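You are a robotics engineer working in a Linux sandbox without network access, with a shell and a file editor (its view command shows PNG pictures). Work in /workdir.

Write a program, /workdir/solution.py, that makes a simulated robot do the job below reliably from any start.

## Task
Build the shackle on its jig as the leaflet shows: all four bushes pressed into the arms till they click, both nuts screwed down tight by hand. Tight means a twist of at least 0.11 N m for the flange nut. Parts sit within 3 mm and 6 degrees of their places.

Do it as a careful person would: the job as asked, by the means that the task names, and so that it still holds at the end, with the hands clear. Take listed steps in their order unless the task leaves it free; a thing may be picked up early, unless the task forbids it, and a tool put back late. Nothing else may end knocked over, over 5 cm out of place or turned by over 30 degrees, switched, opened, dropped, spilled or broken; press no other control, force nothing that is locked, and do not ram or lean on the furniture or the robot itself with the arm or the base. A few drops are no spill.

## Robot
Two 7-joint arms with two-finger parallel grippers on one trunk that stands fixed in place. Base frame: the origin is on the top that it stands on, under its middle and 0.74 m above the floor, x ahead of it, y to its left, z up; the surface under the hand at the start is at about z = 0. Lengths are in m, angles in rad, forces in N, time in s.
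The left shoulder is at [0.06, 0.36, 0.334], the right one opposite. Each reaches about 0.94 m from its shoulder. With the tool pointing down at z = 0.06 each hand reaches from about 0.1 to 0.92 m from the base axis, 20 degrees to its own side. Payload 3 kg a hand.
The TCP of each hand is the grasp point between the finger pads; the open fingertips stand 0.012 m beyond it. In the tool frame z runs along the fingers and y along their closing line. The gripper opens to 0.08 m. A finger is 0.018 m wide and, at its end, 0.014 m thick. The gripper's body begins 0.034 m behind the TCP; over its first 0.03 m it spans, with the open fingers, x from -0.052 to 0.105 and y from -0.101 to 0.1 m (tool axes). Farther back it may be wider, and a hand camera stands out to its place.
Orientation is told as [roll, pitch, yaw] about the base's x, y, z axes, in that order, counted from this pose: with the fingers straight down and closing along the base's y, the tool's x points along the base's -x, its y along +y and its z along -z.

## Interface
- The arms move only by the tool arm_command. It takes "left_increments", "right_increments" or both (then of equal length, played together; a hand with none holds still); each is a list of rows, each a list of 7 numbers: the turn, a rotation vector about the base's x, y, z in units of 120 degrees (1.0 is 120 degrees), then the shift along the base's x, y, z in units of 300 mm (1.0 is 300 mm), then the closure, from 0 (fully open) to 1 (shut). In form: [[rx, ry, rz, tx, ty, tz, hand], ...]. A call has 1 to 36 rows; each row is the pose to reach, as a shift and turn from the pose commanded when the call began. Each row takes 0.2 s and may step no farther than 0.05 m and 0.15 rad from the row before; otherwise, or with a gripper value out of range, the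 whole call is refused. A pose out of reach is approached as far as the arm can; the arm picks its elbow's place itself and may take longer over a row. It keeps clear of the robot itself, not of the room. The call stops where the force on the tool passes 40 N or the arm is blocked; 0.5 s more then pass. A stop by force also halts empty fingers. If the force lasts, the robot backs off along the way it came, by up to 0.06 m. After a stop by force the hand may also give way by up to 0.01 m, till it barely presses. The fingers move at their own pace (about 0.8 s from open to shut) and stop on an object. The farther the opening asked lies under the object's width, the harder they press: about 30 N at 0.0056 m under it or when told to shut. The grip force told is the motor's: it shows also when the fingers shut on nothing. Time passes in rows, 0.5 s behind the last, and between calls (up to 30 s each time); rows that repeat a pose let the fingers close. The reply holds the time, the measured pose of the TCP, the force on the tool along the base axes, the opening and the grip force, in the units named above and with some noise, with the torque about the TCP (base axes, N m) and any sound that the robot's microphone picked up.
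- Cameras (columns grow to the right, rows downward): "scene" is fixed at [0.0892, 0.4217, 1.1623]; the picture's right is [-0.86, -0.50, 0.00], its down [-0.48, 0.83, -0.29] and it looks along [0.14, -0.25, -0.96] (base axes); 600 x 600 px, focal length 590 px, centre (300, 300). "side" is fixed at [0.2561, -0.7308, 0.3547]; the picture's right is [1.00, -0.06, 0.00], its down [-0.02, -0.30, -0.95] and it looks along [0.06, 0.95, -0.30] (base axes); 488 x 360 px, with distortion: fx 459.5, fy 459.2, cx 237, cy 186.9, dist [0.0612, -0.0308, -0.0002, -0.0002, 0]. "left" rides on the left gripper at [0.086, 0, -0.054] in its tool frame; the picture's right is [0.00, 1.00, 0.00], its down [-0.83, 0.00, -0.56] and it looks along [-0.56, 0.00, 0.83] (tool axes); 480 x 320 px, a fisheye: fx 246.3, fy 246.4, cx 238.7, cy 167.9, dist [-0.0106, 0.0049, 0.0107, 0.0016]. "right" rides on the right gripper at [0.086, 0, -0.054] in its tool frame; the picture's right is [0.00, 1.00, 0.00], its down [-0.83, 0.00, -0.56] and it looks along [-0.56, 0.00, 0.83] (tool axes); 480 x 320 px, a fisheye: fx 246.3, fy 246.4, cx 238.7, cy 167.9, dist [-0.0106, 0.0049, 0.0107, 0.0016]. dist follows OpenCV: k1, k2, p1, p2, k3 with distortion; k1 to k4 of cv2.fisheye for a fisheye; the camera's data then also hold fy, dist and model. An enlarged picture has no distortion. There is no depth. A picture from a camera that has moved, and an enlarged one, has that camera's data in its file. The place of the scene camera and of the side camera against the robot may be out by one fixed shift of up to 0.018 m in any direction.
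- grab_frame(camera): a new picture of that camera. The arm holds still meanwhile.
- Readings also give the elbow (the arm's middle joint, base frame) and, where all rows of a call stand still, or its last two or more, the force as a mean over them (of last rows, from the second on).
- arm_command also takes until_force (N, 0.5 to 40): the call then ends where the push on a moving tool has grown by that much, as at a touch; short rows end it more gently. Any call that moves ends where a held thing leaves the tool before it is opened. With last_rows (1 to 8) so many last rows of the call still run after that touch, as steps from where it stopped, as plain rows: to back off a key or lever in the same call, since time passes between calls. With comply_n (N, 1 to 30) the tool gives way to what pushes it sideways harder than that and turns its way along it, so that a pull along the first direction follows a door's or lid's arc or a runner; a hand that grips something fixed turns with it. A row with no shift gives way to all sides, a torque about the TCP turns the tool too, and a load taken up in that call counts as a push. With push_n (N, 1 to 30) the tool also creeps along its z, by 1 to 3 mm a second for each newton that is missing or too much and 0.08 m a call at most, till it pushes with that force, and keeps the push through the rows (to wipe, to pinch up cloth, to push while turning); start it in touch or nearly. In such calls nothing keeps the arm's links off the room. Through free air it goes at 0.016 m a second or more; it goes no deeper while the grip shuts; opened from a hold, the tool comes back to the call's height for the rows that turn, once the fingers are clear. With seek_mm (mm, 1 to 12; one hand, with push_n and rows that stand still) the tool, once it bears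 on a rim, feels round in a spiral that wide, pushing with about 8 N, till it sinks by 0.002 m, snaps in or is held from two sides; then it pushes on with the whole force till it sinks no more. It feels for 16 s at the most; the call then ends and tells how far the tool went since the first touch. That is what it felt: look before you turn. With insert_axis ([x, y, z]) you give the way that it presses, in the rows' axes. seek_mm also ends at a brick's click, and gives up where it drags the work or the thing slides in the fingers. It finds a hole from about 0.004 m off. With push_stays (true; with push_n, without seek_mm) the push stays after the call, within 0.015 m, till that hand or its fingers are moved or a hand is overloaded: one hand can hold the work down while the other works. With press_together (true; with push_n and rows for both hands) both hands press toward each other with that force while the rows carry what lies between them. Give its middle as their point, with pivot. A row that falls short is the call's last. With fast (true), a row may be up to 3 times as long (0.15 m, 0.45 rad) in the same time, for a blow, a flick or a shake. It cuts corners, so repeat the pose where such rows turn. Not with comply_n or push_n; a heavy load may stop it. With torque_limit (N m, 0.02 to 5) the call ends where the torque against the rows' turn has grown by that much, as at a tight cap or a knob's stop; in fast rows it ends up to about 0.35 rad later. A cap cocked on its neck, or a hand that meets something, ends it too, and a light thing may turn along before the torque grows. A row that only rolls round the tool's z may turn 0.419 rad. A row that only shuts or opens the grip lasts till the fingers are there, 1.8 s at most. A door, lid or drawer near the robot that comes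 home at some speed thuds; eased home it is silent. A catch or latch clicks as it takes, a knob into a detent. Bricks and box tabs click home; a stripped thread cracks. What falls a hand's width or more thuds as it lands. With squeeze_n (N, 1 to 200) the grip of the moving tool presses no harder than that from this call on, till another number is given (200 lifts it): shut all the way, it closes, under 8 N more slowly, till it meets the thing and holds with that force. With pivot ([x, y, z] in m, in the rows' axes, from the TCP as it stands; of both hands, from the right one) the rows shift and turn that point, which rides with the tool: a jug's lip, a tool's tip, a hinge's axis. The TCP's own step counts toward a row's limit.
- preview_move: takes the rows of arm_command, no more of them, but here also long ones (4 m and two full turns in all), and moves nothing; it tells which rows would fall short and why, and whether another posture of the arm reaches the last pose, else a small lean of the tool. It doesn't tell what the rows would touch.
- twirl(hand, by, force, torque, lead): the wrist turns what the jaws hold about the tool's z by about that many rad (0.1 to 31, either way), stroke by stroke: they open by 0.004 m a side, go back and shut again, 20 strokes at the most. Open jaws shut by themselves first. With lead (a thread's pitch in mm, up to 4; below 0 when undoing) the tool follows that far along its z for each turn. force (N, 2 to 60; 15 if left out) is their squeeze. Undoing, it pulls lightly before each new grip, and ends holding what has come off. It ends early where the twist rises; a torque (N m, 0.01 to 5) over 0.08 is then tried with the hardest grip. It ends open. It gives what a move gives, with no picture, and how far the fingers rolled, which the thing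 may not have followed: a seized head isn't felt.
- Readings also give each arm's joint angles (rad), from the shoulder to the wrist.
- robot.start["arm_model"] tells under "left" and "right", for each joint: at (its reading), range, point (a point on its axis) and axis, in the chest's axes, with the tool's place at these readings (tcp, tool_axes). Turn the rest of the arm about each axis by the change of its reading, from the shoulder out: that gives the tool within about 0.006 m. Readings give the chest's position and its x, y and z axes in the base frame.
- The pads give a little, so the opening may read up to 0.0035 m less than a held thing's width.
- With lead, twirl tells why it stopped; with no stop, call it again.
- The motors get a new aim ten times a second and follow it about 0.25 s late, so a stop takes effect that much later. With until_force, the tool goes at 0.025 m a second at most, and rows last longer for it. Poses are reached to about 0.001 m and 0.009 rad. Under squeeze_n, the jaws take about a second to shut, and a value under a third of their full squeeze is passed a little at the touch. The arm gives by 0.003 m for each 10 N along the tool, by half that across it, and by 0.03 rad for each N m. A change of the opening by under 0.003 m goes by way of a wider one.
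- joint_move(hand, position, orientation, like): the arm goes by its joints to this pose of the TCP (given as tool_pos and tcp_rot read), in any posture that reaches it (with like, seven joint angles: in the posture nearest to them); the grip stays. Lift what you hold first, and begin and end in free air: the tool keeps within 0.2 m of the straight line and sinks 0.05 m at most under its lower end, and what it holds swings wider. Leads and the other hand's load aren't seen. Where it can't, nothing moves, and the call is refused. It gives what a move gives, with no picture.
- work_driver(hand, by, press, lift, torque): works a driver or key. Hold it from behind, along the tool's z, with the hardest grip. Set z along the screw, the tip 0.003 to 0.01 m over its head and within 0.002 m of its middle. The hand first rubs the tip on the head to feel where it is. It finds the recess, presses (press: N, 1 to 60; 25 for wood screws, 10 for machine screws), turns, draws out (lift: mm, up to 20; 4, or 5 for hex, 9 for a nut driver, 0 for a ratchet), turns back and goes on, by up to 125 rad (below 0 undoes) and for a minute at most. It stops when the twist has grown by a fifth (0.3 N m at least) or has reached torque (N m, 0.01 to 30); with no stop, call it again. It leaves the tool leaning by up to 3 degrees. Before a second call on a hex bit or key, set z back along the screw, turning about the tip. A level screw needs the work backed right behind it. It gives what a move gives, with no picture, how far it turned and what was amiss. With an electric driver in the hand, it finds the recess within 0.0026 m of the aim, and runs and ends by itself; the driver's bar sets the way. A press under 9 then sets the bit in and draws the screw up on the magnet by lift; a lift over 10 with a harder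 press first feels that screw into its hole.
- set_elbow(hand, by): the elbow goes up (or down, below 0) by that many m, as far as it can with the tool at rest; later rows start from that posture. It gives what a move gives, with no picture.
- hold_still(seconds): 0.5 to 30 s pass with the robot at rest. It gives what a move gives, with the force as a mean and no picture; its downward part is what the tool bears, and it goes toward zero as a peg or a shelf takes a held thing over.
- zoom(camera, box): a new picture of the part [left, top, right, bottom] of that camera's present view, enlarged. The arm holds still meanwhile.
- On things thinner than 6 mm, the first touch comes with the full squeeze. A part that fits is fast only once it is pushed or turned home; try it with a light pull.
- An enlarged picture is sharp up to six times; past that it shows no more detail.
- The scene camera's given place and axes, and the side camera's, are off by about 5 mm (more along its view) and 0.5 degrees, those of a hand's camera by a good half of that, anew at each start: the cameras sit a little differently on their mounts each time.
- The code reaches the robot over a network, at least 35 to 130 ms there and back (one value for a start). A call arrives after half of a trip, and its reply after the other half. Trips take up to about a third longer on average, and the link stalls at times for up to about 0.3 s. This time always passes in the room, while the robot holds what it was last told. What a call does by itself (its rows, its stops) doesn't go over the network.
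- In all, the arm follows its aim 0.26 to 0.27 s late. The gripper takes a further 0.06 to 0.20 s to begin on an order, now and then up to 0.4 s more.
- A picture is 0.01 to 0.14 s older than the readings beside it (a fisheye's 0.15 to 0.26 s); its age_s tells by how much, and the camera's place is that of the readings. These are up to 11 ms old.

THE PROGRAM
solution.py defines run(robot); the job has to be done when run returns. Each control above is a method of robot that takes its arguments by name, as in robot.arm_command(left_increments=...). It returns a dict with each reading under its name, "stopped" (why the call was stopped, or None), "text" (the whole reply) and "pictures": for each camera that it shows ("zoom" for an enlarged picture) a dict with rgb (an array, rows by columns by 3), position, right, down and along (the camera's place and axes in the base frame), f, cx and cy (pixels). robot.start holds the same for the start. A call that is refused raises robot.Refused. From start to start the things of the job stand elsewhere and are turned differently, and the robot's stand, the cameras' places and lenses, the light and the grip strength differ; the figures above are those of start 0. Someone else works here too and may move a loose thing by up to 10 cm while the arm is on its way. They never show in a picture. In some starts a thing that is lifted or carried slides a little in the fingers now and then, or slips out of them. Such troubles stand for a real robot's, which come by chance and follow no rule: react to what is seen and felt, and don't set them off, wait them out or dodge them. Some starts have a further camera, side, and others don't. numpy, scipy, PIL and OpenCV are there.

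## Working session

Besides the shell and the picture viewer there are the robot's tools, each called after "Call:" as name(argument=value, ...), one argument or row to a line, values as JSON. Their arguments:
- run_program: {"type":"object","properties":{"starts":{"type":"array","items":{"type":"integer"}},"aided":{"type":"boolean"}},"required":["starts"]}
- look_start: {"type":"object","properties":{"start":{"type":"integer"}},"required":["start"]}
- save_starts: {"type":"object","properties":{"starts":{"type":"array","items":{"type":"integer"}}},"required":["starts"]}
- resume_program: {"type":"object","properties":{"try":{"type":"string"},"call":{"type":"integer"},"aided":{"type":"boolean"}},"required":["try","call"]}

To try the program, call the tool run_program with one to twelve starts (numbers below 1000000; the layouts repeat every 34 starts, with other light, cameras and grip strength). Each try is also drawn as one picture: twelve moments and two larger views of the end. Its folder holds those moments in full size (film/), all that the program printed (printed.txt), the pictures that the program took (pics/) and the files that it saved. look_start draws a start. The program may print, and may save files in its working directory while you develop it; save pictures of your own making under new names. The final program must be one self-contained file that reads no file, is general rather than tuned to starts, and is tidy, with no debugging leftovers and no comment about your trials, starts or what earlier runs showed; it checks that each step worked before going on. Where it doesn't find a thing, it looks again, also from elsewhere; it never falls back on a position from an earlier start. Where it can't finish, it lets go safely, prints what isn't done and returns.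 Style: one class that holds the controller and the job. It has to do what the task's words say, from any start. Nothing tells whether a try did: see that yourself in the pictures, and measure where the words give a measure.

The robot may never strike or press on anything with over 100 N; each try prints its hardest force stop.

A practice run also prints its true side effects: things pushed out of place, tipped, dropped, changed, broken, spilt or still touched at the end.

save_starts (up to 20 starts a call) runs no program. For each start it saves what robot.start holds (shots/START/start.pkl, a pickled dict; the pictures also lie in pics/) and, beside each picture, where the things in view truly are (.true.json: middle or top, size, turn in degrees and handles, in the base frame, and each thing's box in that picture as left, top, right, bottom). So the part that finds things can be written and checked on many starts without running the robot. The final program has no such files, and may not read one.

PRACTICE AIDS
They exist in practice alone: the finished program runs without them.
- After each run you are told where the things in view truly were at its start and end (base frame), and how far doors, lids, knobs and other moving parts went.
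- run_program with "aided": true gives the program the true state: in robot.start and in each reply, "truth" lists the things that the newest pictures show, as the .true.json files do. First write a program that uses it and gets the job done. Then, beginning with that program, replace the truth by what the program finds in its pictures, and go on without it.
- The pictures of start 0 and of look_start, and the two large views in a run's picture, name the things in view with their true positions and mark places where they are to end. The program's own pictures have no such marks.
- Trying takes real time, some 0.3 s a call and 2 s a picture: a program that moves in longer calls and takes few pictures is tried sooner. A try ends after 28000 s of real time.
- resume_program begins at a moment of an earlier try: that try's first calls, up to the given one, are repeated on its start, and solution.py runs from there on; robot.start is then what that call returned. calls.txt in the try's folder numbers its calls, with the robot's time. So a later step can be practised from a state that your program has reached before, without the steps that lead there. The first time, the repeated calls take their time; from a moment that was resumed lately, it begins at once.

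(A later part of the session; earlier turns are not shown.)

```bash
cd /workdir && sed -n 1,290p src/e_job.py
```

```text
    # ------------------------------------------------------------ planning

    def seating(self, hand, part, grip, seat):
        """The best stance in which a part that is held so is let go on its seat."""
        if seat is None or part.kind == 'nut' and (grip.grasp[2, 2] > -0.99 or grip.width > 20):
            return None
        offers = [Record(seat=seat @ side, height=height, pose=shift(z=height) @ seat @ side @ grip.grasp,
                         opening=grip.width + SLACK, cost=height / 100)
                  for side, height in product(symmetries(part.kind), (9, 26) if part.kind == 'bush' else (0,))]
        return self.best_stance([hand], offers, self.obstacles(part), 50)

    def free_spots(self, hand, part):
        """Some places for a part, each with its cost: roomy, off the jig and in easy reach of both hands."""
        points = self.obstacles(part)[1]
        spots = np.array(list(product(range(200, 510, 30), range(-480, 490, 30))))
        room, elbow_room = (cKDTree(points[points[:, 2] > height, :2]).query(spots)[0] for height in (-9, 70))
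        room -= np.abs(SHAPES[part.kind].skin - middle(part.kind)).max()
        own, other = (norm(spots - (60, 360 * SIDES[each]), axis=1) for each in (hand, OTHER[hand]))
        costs = (np.maximum(0, 50 - room) / 30 + 100 * (room < 10) + np.maximum(0, 130 - elbow_room) / 50
                 + np.maximum(0, 330 - np.minimum(own, other)) / 50 + np.maximum(0, own - 600) / 50
                 + np.maximum(0, other - 600) / 200 + np.maximum(0, 170 - norm(spots - self.jig[:2, 3], axis=1)) / 20)
        found = []
        while len(found) < 6 and costs.min() < 100:
            found.append((costs.min(), shift(*spots[costs.argmin()])))
            costs[norm(spots - spots[costs.argmin()], axis=1) < 70] = 100
        return found

    def placing(self, hand, part, grip, rest, ways):
        """The best stance in which a part that is held so is let go on a free spot, in one of the ways, to rest so."""
        offers = [Record(seat=spot @ spin @ way, rest=spot @ spin @ rest, pose=spot @ spin @ way @ grip.grasp,
                         opening=grip.width + SLACK, cost=cost + 1.5 * i)
                  for (cost, spot), spin, (i, way) in product(self.free_spots(hand, part), spins(8), enumerate(ways))]
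        return self.best_stance([hand], offers, self.obstacles(part), 50)

    def staging(self, hand, part, grip, seat=None):
        """The best stance in which a part that is held so is stood upright; a small one may tip there by itself."""
        ways = [side for side in symmetries(part.kind) if (side @ grip.grasp)[2, 2] < -0.5][:1]
        if not ways:
            return None
        if part.kind in RINGS:
            axis = np.cross(grip.grasp[:3, 2], (0, 0, -1)) / max(0.7, norm(grip.grasp[:2, 2]))
            ways.append(grounded(part.kind, nudge(np.r_[0, 0, 0, 0.3 * axis])))
        return self.placing(hand, part, grip, ways[0], ways)

    def shifting(self, hand, part, grip, seat=None):
        """The best stance in which a part that is held so is laid down elsewhere just as it lay."""
        rest = grounded(part.kind, part.pose)
        return self.placing(hand, part, grip, rest, [rest])

    def meeting(self, giver, part, grip, seat=None):
        """Where, and with which grip, the other hand takes over a part that is held so and is to be seated."""
        if seat is None:
            return None
        grasp, obstacles = grip.grasp, self.obstacles(part)
        giving = carry(grasp, np.vstack([HAND_SKIN] + [skin(fingers(grip.width + slack), 5) for slack in (0, SLACK)]))
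        choices = [each for each in grips(part.kind, np.eye(4)) if each.cost < (0.05 if part.kind in RINGS else 0.45)
                   and HOLDS[part.kind][each.family[0]].pose[2, 2] < -0.999]
        for each in choices:
            local = carry(inv(each.grasp), giving)
            each.room = min(distance(HAND_BODY + fingers(each.width + slack), local + (0, 0, back)).min()
                            for slack, back in ((0, 0), (SLACK, 0), (SLACK, 15)))
        choices.sort(key=lambda each: each.cost - min(each.room, 8) / 10)
        for taking in [each for each in choices if each.room > 1.5][:3]:
            across = grasp[:3, 2] - taking.grasp[:3, 2]
            aside = np.cross(across, grasp[:3, 1] + 0.1 * grasp[:3, 0])
            axes = np.c_[np.cross(across, aside), across, aside]
            facing = frame(axes / norm(axes, axis=0), grasp[:3, 3])
            poses = [shift(*point) @ turn('z', pi * (giver == 'left')) @ turn('y', angle) @ inv(facing)
                     for point in ((450, 0, 200), (420, 0, 280), (480, 0, 360)) for angle in radians(range(0, 360, 30))]
            both = []
            for hand, held in ((giver, grip), (OTHER[giver], taking)):
                offers = [Record(index=i, pose=pose @ held.grasp, opening=OPEN, cost=pose[2, 3] / 300)
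                          for i, pose in enumerate(poses)]
                both.append({stance.index: stance for stance in self.stances(hand, offers, obstacles, 80)})
            pairs = [(both[0][i], both[1][i]) for i in both[0] if i in both[1]]
            if pairs:
                return Record(stances=min(pairs, key=lambda pair: sum(map(COST, pair))), grip=taking, cost=0)
        return None

    def plan_pick(self, part, seat, known):
        """The best stance for picking a part up so that it can be seated, else staged, handed over or shifted."""
        obstacles, ways = self.obstacles(part), grips(part.kind, part.pose)
        poses = part.pose @ np.array([grip.grasp for grip in ways])

        def picks(hand):
            here = self.pose(hand)
            moves = (norm(poses[:, :3, 3] - 70 * poses[:, :3, 2] - here[:3, 3], axis=1)
                     + 70 * norm(poses[:, :3, :3] - here[:3, :3], axis=(1, 2)))
            offers = [Record(grip=grip, pose=pose, opening=grip.width + SLACK, cost=grip.cost + min(1, move / 200))
                      for grip, pose, move in zip(ways, poses, moves) if pose[2, 2] < -0.45]
            return self.stances(hand, offers, obstacles, tight=True)

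        sequels = (self.seating, self.staging, self.meeting, self.shifting)
        for sequel, stream in zip(sequels, tee(merge(*map(picks, SIDES), key=COST), len(sequels))):
            tries, best, least = set(), None, np.inf
            for pick in stream:
                key = sequel.__name__, pick.hand, pick.grip.family
                tries.add(key)
                if pick.cost > least - 1.3 or len(tries) > 30:
                    break
                if key not in known:
                    known[key] = sequel(pick.hand, part, pick.grip, seat)
                if known[key] and pick.cost + known[key].cost < least:
                    best, least = pick, pick.cost + known[key].cost
            if best:
                return best
        return None

    # ------------------------------------------------------------ handling

    def feel(self, hand, goal, force, pace=1.2):
        """Goes slowly to a pose or to a touch; tells whether it got there untouched."""
        return self.glide(hand, [goal], pace=pace, until_force=force)

    def take(self, hand, part, grip, goal):
        """Goes gently to a pose and shuts the fingers, which centre the part; tells whether they have it."""
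        for left in (2, 1, 0):
            free = self.feel(hand, goal, 6, 5)
            along, _, deep = miss = (inv(goal) @ self.pose(hand))[:3, 3]
            if free and (norm(miss) < 1.3 or not left):
                break
            if norm(miss) > 6 or not left:
                return False
            self.glide(hand, [goal @ shift(z=-8)], pace=8)
            self.reckon_anew(hand)
        self.set_opening(hand, 0)
        if not -4 < self.width(hand) - grip.width < 1.5:
            self.set_opening(hand, max(grip.width, self.width(hand)) + SLACK)
            return False
        part.grasp, part.width, self.held[hand] = grip.grasp @ shift(along, 0, deep), grip.width, part
        return True

    def let_go(self, hand, back=50):
        self.held[hand] = None
        self.set_opening(hand, self.width(hand) + SLACK + 1)
        self.glide(hand, [self.aim[hand] @ shift(z=-back)], pace=12)

    def confirm(self, hand, part, pictures):
        if not self.inspect(hand, part, pictures):
            self.unsure = True
            raise RuntimeError(f'the {part.kind} is not where it was')

    def grab(self, part, seat):
        """Grips a part after looks from nearer and nearer; gives the hand that has it, None if none can get at it."""
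        pictures, known = [], {}
        for _ in range(12):
            pick = self.plan_pick(part, seat, known)
            if not pick:
                break
            hand, goal = pick.hand, pick.pose @ shift(z=-40 if pictures else -100)
            self.opening[hand] = pick.opening
            if len(pictures) < 2 or apart(self.pose(hand), goal) > 12:
                if self.arrive(hand, goal, pick) and len(pictures) < 5:
                    self.confirm(hand, part, pictures)
            elif not self.allows(hand, [goal, pick.pose]):
                self.barred.append(pick)
            else:
                self.glide(hand, [goal], pace=15, rest=1)
                if self.take(hand, part, pick.grip, pick.pose):
                    return hand
                self.unsure, self.barred = True, self.barred + [pick]
                self.glide(hand, [goal], pace=12)
                raise RuntimeError(f'the fingers did not get the {part.kind}')
        return None

    def hand_over(self, giver, meeting):
        """Passes the held part to the other hand, which takes it by its upper end."""
        taker, part = OTHER[giver], self.held[giver]
        giving, grip = meeting.stances[0], meeting.grip
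        self.opening[taker] = grip.width + SLACK
        for stance in meeting.stances:
            self.travel(stance.hand, stance.pose @ shift(z=-80), stance)
        self.settle(giver, giving.pose)
        self.check_grip(giver)
        goal = self.pose(giver) @ inv(part.grasp) @ grip.grasp
        self.settle(taker, goal @ shift(z=-25))
        if not self.take(taker, part, grip, goal):
            self.barred.append(giving)
            self.glide(taker, [goal @ shift(z=-80)])
            raise RuntimeError(f'the {part.kind} did not pass from hand to hand')
        self.let_go(giver, 100)
        self.glide(taker, [self.aim[taker] @ shift(z=-60)])

    def put_down(self, hand):
        """Sets the held part down: upright on a free spot if this hand can, else as it lay, there or where it was."""
        part = self.held[hand]
        stance = (self.staging(hand, part, part) or self.shifting(hand, part, part)
                  or Record(hand=hand, seat=part.pose, rest=part.pose, pose=part.pose @ part.grasp))
        self.travel(hand, shift(z=14) @ stance.pose, stance)
        self.check_grip(hand)
        if self.feel(hand, shift(z=8) @ stance.seat @ part.grasp, 4, 4):
            self.feel(hand, shift(z=-6) @ stance.seat @ part.grasp, 3)
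        part.pose = stance.rest
        self.let_go(hand)

    def hover(self, stance):
        """Takes the held part over its seat and looks how it is held; gives the stance that suits that."""
        hand, part = stance.hand, self.held[stance.hand]
        for _ in range(2):
            self.travel(hand, shift(z=entry(part.kind, stance.seat) + 28 - stance.height) @ stance.pose, stance)
            self.check_grip(hand, True)
            if apart(stance.pose, shift(z=stance.height) @ stance.seat @ part.grasp) < 8:
                return stance
            stance = self.seating(hand, part, part, stance.seat)
            if not stance:
                raise RuntimeError(f'the {part.kind} has shifted in the fingers')
        self.travel(hand, shift(z=entry(part.kind, stance.seat) + 28 - stance.height) @ stance.pose, stance)
        return stance

    def put_on(self, stance):
        """Lowers the held part into its socket or over the bolts, with pecks round about where it catches."""
        hand, seat, part = stance.hand, stance.seat, self.held[stance.hand]
        top, obstacles = entry(part.kind, seat), self.obstacles()

        def over(height, x=0, y=0, angle=0):
            goal = shift(x, y, height) @ seat @ turn('z', angle) @ part.grasp
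            askew = (goal - self.pose(hand))[:3, :3] @ inv(part.grasp)[:3, 3]
            return shift(*askew * (part.kind == 'bolt' and norm(askew) < 1.5)) @ goal

        pecks = [twist for twist in TWISTS if part.kind == 'bolt'
                 and hand_room(over(0, *twist), part.width + SLACK, *obstacles) > -2] + PECKS
        blocked, entered = not self.feel(hand, over(top + 3), 7, 5), top - 2.5
        if part.kind == 'nut' and not blocked:
            self.glide(hand, [over(top + 3, 4)], pace=3)
            self.feel(hand, over(top - 4, 4), 4, 1)
            entered = self.height(hand, seat) - 1.4
            self.glide(hand, [over(top + 2, 4)], pace=3)
        while pecks and not blocked:
            x, y, angle = pecks.pop(0)
            self.glide(hand, [over(top + 2, x, y, angle)], pace=3)
            free = self.feel(hand, over(top - 7, x, y, angle), 7, 1)
            blocked = self.height(hand, seat) > top + 4
            if self.height(hand, seat) > entered:
                continue
            free = (free and self.feel(hand, over(min(top - 7, stance.height + 4), angle=angle), 7, 5)
                    and self.feel(hand, over(stance.height if part.kind == 'bush' else -12, angle=angle), 4))
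            low, high = {'bolt': (-2.5, 2.5), 'nut': (5, top)}.get(part.kind, (-6, 6))
            if part.kind == 'bush' or not free and low < self.height(hand, seat) < high:
                return
        self.unsure, self.barred = True, self.barred + [stance]
        self.glide(hand, [over(top + 28)], pace=12)
        raise RuntimeError(f'the {part.kind} does not go on')

    def height(self, hand, seat):
        """How far the held part is over its seat."""
        return (self.pose(hand) @ inv(self.held[hand].grasp))[2, 3] - seat[2, 3]

    def retake(self, stance, part):
        """Grips a part anew that has slipped out over its seat, if it has fallen into place."""
        hand, grip = stance.hand, Record(grasp=inv(stance.seat) @ stance.pose, width=part.width)
        self.set_opening(hand, stance.opening)
        self.unsure = not self.take(hand, part, grip, shift(z=10 * (part.kind == 'nut')) @ stance.pose)
        self.glide(hand, [shift(z=entry(part.kind, stance.seat) + 28) @ stance.pose], pace=8)

    # ------------------------------------------------------------ the job

    def holder(self):
        return next((hand for hand in SIDES if self.held[hand]), None)

    def bring(self, parts, seat=None):
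        """Gets the first of the parts that can be had into the hand that can best go on with it; gives that hand."""
        hand = self.holder()
        if hand and not among(self.held[hand], parts):
            self.put_down(hand)
        if not self.holder():
            hand = next(filter(None, (self.grab(part, seat) for part in parts)), None)
            if not hand:
                return None
            self.glide(hand, [shift(z=14) @ self.aim[hand]], pace=7)
        part = self.held[hand]
        if not (self.seating(hand, part, part, seat) or self.staging(hand, part, part)):
            meeting = self.meeting(hand, part, part, seat)
            if meeting:
                self.hand_over(hand, meeting)
        return self.holder()

    def in_the_way(self, part):
        """Whether a part lies where the shackle and the fingers need room."""
        x, y, z = carry(inv(self.jig) @ part.pose, SHAPES[part.kind].skin).T
        return ((np.hypot(np.maximum(0, np.abs(x) - HALF_SPAN), y) < 34) & (z > 17)).any()

    def prods(self, point, obstacles, shorts, count):
        """So many of the best stances with a fingertip at a point, or that far short of it."""
        offers = [offer for short, (opening, roll, pitches) in product(shorts, PRODS)
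                  for offer in touches(shift(*point), opening, pitches, 24 * len(shorts), roll, short)]
        stances = merge(*(self.stances(hand, offers, obstacles, 60, True) for hand in SIDES), key=COST)
        return list(islice(stances, count))

    def plan_slide(self, part, seat):
```

```bash
cd /workdir && sed -n 290,520p src/e_job.py; cat src/d_look.py
```

```text
    def plan_slide(self, part, seat):
        """A stance with a fingertip on a part or behind it, and a clear way to where the part can best be gripped."""
        things, points = obstacles = self.obstacles(part)
        body, tall = carry(part.pose, SHAPES[part.kind].skin), cKDTree(points[points[:, 2] > 40, :2])
        top, centre = body[body[:, 2] > body[:, 2].max() - 1.5].mean(0), carry(part.pose, middle(part.kind))
        rolls, steps = part.kind not in LINKS and abs(part.pose[2, 2]) < 0.6, np.linspace(0, 1, 9)

        def can_follow(stance, stroke):
            return (all(hand_room(shift(*step * stroke) @ stance.pose, stance.opening, *obstacles) > -1.5
                        for step in steps) and self.postures(stance.hand, [shift(*stroke) @ stance.pose])[1][0] < 3)

        from_above, plans = self.prods(top, obstacles, (0, 7), 30), []
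        for heading in (spin[:3, 0] for spin in spins(24)):
            run_up = 20 - ((body - centre) @ heading).min()
            from_behind = self.prods(centre - run_up * heading, self.obstacles(), (0,), 4)
            for length, pushed in product((25, 45, 70, 100), (False, True)):
                way, stroke = length * heading, (length + 5 * pushed) * heading
                room = [gaps(body + (0, 0, 4) + step * way, things).min() for step in steps]
                stance = min(room) > min(room[0], 3) - 0.7 and next(
                    (each for each in (from_behind if pushed else from_above) if can_follow(each, stroke)), None)
                if stance:
                    beside = gaps((body + way) * (1, 1, 0) + (0, 0, 20), things).min()
                    cost = length / 3 + 100 * (pushed != rolls) - 3 * beside - min(150, tall.query((top + way)[:2])[0])
                    plans.append(Record(stance=stance, pushed=pushed, way=way, stroke=shift(*stroke), cost=cost))
        plans, start, known = sorted(plans, key=COST)[:10], part.pose, {}
        for plan in plans:
            part.pose = shift(*plan.way) @ start
            pick, part.pose = self.plan_pick(part, seat, known), start
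            plan.cost += 30 * (pick.cost if pick else 20)
        return min(plans, key=COST, default=None)

    def slide(self, part, seat):
        """Draws or pushes a part that no hand can grip out into the open with a fingertip."""
        for _ in range(5):
            plan = self.plan_slide(part, seat)
            if not plan:
                break
            hand, over = plan.stance.hand, shift(z=10) @ plan.stance.pose
            self.opening[hand] = plan.stance.opening
            beyond = [plan.stroke @ plan.stance.pose, plan.stroke @ over @ shift(z=-50)]
            if self.arrive(hand, over @ shift(z=-50), plan.stance, beyond):
                self.confirm(hand, part, [])
                self.glide(hand, [over], pace=15)
                if plan.pushed and self.feel(hand, plan.stance.pose, 3, 3):
                    self.feel(hand, plan.stroke @ plan.stance.pose, 8, 2)
                elif not plan.pushed and not self.feel(hand, shift(z=-19) @ over, 2):
                    self.glide(hand, [plan.stroke @ self.aim[hand]], pace=1.5, push_n=3.5)
                over = shift(z=10) @ self.pose(hand)
                self.glide(hand, [over, over @ shift(z=-50)], pace=12)
                self.find_loose_parts(self.photograph_table())
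                return
        self.unsure, self.barred = True, []
        raise RuntimeError(f'no hand can get at the {part.kind}')

    def fetch(self, kind, seat):
        """Clears the jig and gets a part of a kind into a hand that can seat it; gives that hand's stance."""
        for _ in range(8):
            loose = [thing for thing in self.things if self.loose(thing)]
            parts = sorted((part for part in loose if part.kind == kind), key=lambda part: (
                not among(part, self.held.values()), part.clear < SEEN, not self.in_the_way(part),
                round(3 * lean(part.pose))))
            parts = parts[:1] if parts and self.in_the_way(parts[0]) else parts
            strays = [part for part in loose if self.in_the_way(part) and not among(part, parts[:1])]
            if not parts + strays:
                self.unsure = True
                raise RuntimeError(f'no loose {kind} is to be seen')
            hand = self.bring(strays) if strays else self.bring(parts, seat)
            if not hand:
                self.slide((strays or parts)[0], None if strays else seat)
                continue
            stance = not strays and self.seating(hand, self.held[hand], self.held[hand], seat)
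            if stance:
                return stance
            self.put_down(hand)
        raise RuntimeError(f'the {kind} cannot be brought to the jig')

    def add(self, kind, seat):
        """Puts a part in its place and gives that part; a nut is screwed down too."""
        stance = self.fetch(kind, seat)
        hand, part = stance.hand, self.held[stance.hand]
        try:
            stance = self.hover(stance)
            self.put_on(stance)
        except RuntimeError:
            if self.held[hand] or norm((self.pose(hand) @ inv(part.grasp) - seat)[:2, 3]) > 5:
                raise
            if kind != 'bush':
                self.retake(stance, part)
                raise
            self.unsure = False
        self.heard = ''
        if kind == 'nut':
            self.tighten(hand, seat)
        aside = (self.pose(hand) @ inv(part.grasp) - stance.seat)[:2, 3]
        part.pose = shift(*aside * (kind == 'arm')) @ stance.seat
        self.let_go(hand)
        if kind == 'bolt' and not self.stands(hand, part):
            self.unsure = True
            raise RuntimeError('the bolt has not stayed in its socket')
        return part

    def stands(self, hand, bolt):
        """Whether a look from where the hand is, or one from higher up, shows a bolt upright in its socket."""
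        for up in (0, 60):
            self.glide(hand, [shift(z=up) @ self.aim[hand]])
            seen = Record(kind='bolt', pose=bolt.pose)
            if self.inspect(hand, seen, []) and norm((seen.pose - bolt.pose)[:3, 3]) < 4:
                return True
        return False

    def centre_arm(self):
        """Shifts the newest arm so that its eyes are round about the bolts."""
        arm = [part for part in self.built.values() if part.kind == 'arm'][-1]
        seat = self.jig @ shift(z=min(arm.pose[2, 3], (arm.pose @ shift(z=14))[2, 3]))
        hand = self.grab(arm, seat)
        if hand:
            seat = min((seat @ side for side in symmetries('arm')), key=lambda pose: apart(pose, arm.pose))
            for way in (1.5, -1.5, 0):
                self.feel(hand, shift(z=0.5) @ seat @ shift(way) @ arm.grasp, 8)
            self.let_go(hand)
            arm.pose = seat

    def press(self, bush, seat):
        """Presses the newest bush home with two fingertips astride its bolt."""
        offers = touches(seat @ shift(z=20), 15, (0, 48), 12)
        stance = self.best_stance(SIDES, offers, self.obstacles(bush), 50)
        if not stance:
            self.barred = []
            raise RuntimeError('no hand can get at the bush to press it')
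        hand, self.opening[stance.hand] = stance.hand, 15
        self.travel(hand, shift(z=90) @ stance.pose, stance)
        self.feel(hand, shift(z=16) @ stance.pose, 5, 5)
        self.feel(hand, shift(z=-6) @ stance.pose, 8)
        height = (self.pose(hand) - stance.pose)[2, 3]
        for force in (25, 36) if -4.5 < height < 6 else ():
            if 'snap' not in self.heard:
                self.feel(hand, shift(z=-16) @ stance.pose, force)
        self.glide(hand, [shift(z=90) @ stance.pose])
        if 'snap' in self.heard:
            return
        if height <= -4.5:
            self.built.popitem()
            self.unsure = True
            raise RuntimeError('the bush is not on its bolt')
        self.centre_arm()
        raise RuntimeError('the bush has not clicked home')

    def twirl(self, hand, angle):
        """Screws the held nut on or back; gives why that stopped, if it did, and how far the fingers have rolled."""
        self.call('twirl', hand=hand, by=angle, force=15, torque=TIGHT, lead=PITCH * np.sign(angle).item())
        self.reckon_anew(hand)
        return self.now['stopped'] or '', np.copysign(self.now['fingers rolled'], angle)

    def tighten(self, hand, seat):
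        """Screws the held nut down till it bears on its bush and is tight; one that binds higher up is turned back."""
        start, turned = self.height(hand, seat), 0
        for _ in range(8):
            height = min(self.height(hand, seat), max(0, start - turned * PITCH / (2 * pi)) + 1)
            self.held[hand].grasp = shift(z=NUT_GRIP) @ DOWN
            self.set_opening(hand, max(self.width(hand), 19 + SLACK))
            self.feel(hand, frame(self.aim[hand][:3, :3], carry(seat, (0, 0, height + NUT_GRIP))), 4)
            reason, rolled = self.twirl(hand, 25)
            turned += rolled
            if 'nothing' in reason:
                break
            if 'torque asked for' in reason:
                if turned > THREAD or self.height(hand, seat) < 3:
                    return
                turned += self.twirl(hand, -6)[1]
        self.let_go(hand)
        self.unsure = True
        raise RuntimeError('the nut has not come tight')

    def build_in(self, last):
        """Does what is left of the leaflet's steps up to that one."""
        for number, (kind, x, z) in enumerate(STEPS[:last + 1]):
            seat = self.jig @ shift(x, 0, z)
            if number not in self.built:
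                self.built[number] = self.add(kind, seat)
            if number == last and kind == 'bush':
                self.press(self.built[number], seat)

    def survey(self):
        for hand in SIDES:
            x, _, z = self.pose(hand)[:3, 3]
            self.glide(hand, [shift(min(0, 560 - x), 0, max(0, 380 - z)) @ self.pose(hand)])
        pictures = self.photograph_table()
        if len(pictures) < 16:
            raise RuntimeError('too little of the table has been seen')
        self.find_fixtures(pictures)
        self.calibrate(pictures, self.photograph_jig())
        self.find_loose_parts(pictures)

    def insist(self, step, *arguments):
        """Repeats a step till it works, with a new look at the table where things may have moved."""
        self.barred = []
        for left in reversed(range(10)):
            try:
                if self.unsure:
                    if self.holder():
                        self.put_down(self.holder())
                    self.find_loose_parts(self.photograph_table())
                return step(*arguments)
            except RuntimeError as trouble:
                if not left:
                    raise
                print(f'Trying again: {trouble}.')

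    def withdraw(self):
        """Sets down what is still held and takes both hands away."""
        for hand in sorted(SIDES, key=lambda hand: not self.held[hand]):
            for step in [self.put_down] * bool(self.held[hand]) + [self.park]:
                try:
                    step(hand)
                except RuntimeError as trouble:
                    print(f'While withdrawing: {trouble}.')

    def build(self):
        try:
            self.insist(self.survey)
            for number in range(len(STEPS)):
                self.insist(self.build_in, number)
            print('The shackle is built.')
        except RuntimeError as trouble:
            missing = (kind for number, (kind, _, _) in enumerate(STEPS) if number not in self.built)
            print(f'Given up, as {trouble}. Not built in:', ', '.join(missing))
        self.withdraw()


def run(robot):
    ShackleBuilder(robot).build()
    # ------------------------------------------------------------ pictures

    def look(self, hand, point, radius):
        """An enlarged picture of what lies that near to a point, from where the hand is."""
        if self.moved:
            self.call('hold_still', seconds=0.5)
        lens, pose = self.lens[hand], self.pose(hand)
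        x, y, z = carry(inv(pose @ self.mount[hand]), point)
        aside = np.hypot(x, y) + 1e-9
        scale = lens['f'] * np.arctan2(aside, z) / aside
        half = np.clip(1.08 * lens['f'] * np.arctan2(radius, norm((x, y, z))), 30, 158)
        u, v = np.clip((lens['cx'] + scale * x, lens['cy'] + scale * y), half, (480 - half, 320 - half))
        reply = self.robot.zoom(camera=hand, box=[int(u - half), int(v - half), int(u + half), int(v + half)])
        shot = reply['pictures']['zoom']
        picture = Record(rgb=shot['rgb'], f=shot['f'], centre=np.array((shot['cx'], shot['cy'])) - 0.5,
                         hand=hand, tool=pose, width=self.width(hand), camera=pose @ self.mount[hand])
        find_edges(picture)
        return picture

    def photograph_table(self):
        """Pictures of the whole work area, straight down from six places, other ones than last time."""
        pictures, (x, inner, height) = [], next(self.lookouts)
        for hand, side in SIDES.items():
            for y in side * (inner + np.array((0, 200, 400))):
                if self.arrive(hand, viewpoint((x, y, 0), 0, -CAMERA_TILT, height)):
                    pictures += [self.look(hand, (x + dx, y + dy, 0), 165) for dx in (-170, 120) for dy in (-150, 150)]
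        return pictures

    def find_fixtures(self, pictures):
        """Finds the jig, the leaflet and both kit boards."""
        maps = edge_maps(pictures)

        def places(kind, lying, degrees, count):
            return [pose for _, pose in scan(maps, kind, lying, [0], radians(degrees), count)]

        def fitted(kind, pose):
            views = showing(pictures, pose[:3, 3], 100)
            return refine(kind, pose, views, FLAT, (7, 5, 3, 2, 2), shift(*pose[:3, 3]))

        jig = places('jig', np.eye(4), range(0, 360, 3), 1)[0]
        self.things = [max((fitted('jig', jig @ spin) for spin in spins(2)), key=CLEAR),
                       fitted('leaflet', places('leaflet', turn('z', -pi / 2) @ turn('x', 1.1), range(-25, 26), 1)[0])]
        first, *others = places('spacer board', np.eye(4), range(-45, 45, 2), 30)
        boards = [first] + [pose for pose in others if norm(pose[:3, 3] - first[:3, 3]) > 220][:1]
        pairs = ([fitted(kind, pose) for kind, pose in zip(kinds, boards)] for kinds in (PLATES[1:], PLATES[:0:-1]))
        self.things += max(pairs, key=lambda pair: sum(map(CLEAR, pair)))

    def photograph_jig(self):
        """Pictures of each of the jig's two sockets in turn, from all round and by both hands."""
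        jig, pictures = self.things[0].pose, []
        for hand in reversed(SIDES):
            views = []
            for yaw, along, reach in zip(radians((0, 90, 180, 270)), (-40, 40, 40, -40), (220, 300, 300, 220)):
                offers = [Record(pose=viewpoint(carry(jig, (along, 0, 15)), yaw + aside, pitch, reach), opening=OPEN,
                                 cost=abs(aside)) for aside, pitch in product((-0.35, 0, 0.35), (-0.2, 0, 0.25, 0.5))]
                views += islice(self.stances(hand, offers, self.obstacles(), 0), 1)
            for view in sorted(views, key=lambda view: view.angles[6]):
                if self.arrive(hand, view.pose):
                    pictures += [self.look(hand, carry(jig, (x, 0, 15)), 58) for x in (-52, 52)]
        return pictures

    def calibrate(self, overview, pictures):
        """Learns how the cameras sit on the hands, and where the jig is."""
        self.mount, self.jig = fit_mounts(self.things[0].pose, pictures, overview)
        for picture in pictures + overview:
            picture.camera = picture.tool @ self.mount[picture.hand]
            find_edges(picture)
        self.things = [refine(thing.kind, thing.pose, showing(overview, thing.pose[:3, 3], 100), FLAT, (7, 5, 3, 2, 2))
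                       for thing in self.things]
        self.things[0].pose = self.jig
        if clearness('jig', self.jig, pictures) < 0.2:
            raise RuntimeError('the cameras do not make out the jig')

    def find_loose_parts(self, pictures):
        """Finds all parts that are not built in yet; a bolt that has been knocked out of its socket is one of them."""
        if all(part.kind == 'bolt' for part in self.built.values()):
            self.built = {number: bolt for number, bolt in self.built.items()
                          if clearness('bolt', bolt.pose, views_of('bolt', bolt.pose, pictures)) > 0.15}
        self.things = [thing for thing in self.things if not self.loose(thing)]
        wanted = {kind: count - sum(thing.kind == kind for thing in self.things) for kind, count in KIT.items()}
        self.things += find_parts(pictures, self.things, wanted)
        self.unsure = False

    def loose(self, thing):
        return thing.kind in KIT and not among(thing, self.built.values())

    def inspect(self, hand, part, pictures):
        """Adds a close picture of a part to the earlier ones and finds the part anew; tells whether it is there."""
        radius = norm(SHAPES[part.kind].skin - middle(part.kind), axis=1).max()
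        pictures.append(self.look(hand, carry(part.pose, middle(part.kind)), radius + 10))
        others = [thing for thing in self.obstacles()[0] if thing.kind in KIT and thing.pose is not part.pose]
        hidden = hide(pictures[-1], part, others)
        pose = find_anew(part.kind, part.pose, pictures)
        part.pose = raised(part.kind, pose, self.things)
        part.clear = clearness(part.kind, pose, pictures[-1:]) + 1.2 * SEEN * hidden
        return part.clear > SEEN

    def check_grip(self, hand, for_seating=False):
        """Looks how the held part sits in the fingers: at a bolt's head, at the nearer eye of a link.

        For seating, it also counts how a bolt's head is turned and which side of an arm is up.
        """
        part, pose = self.held[hand], self.pose(hand)
        camera = (pose @ self.mount[hand])[:3, 3]
        spots = {'bolt': [(0, 0, 8)], 'bush': [middle('bush')], 'nut': [middle('nut')]}.get(
            part.kind, [middle(part.kind) + (x, 0, 0) for x in ENDS])
        for reach in (8, 40, 8):
            spot = min(carry(pose @ inv(part.grasp), spots), key=lambda each: norm(each - camera))
            picture = self.look(hand, spot, 15 + reach)
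            part.grasp, part.clear = fit_grip(part.kind, part.grasp, [picture], reach, for_seating)
            if reach == 8 and part.clear > SEEN:
                break
        if for_seating and part.kind == 'arm':
            part.grasp = inv(right_way_round(pose @ inv(part.grasp), [picture])) @ pose
```

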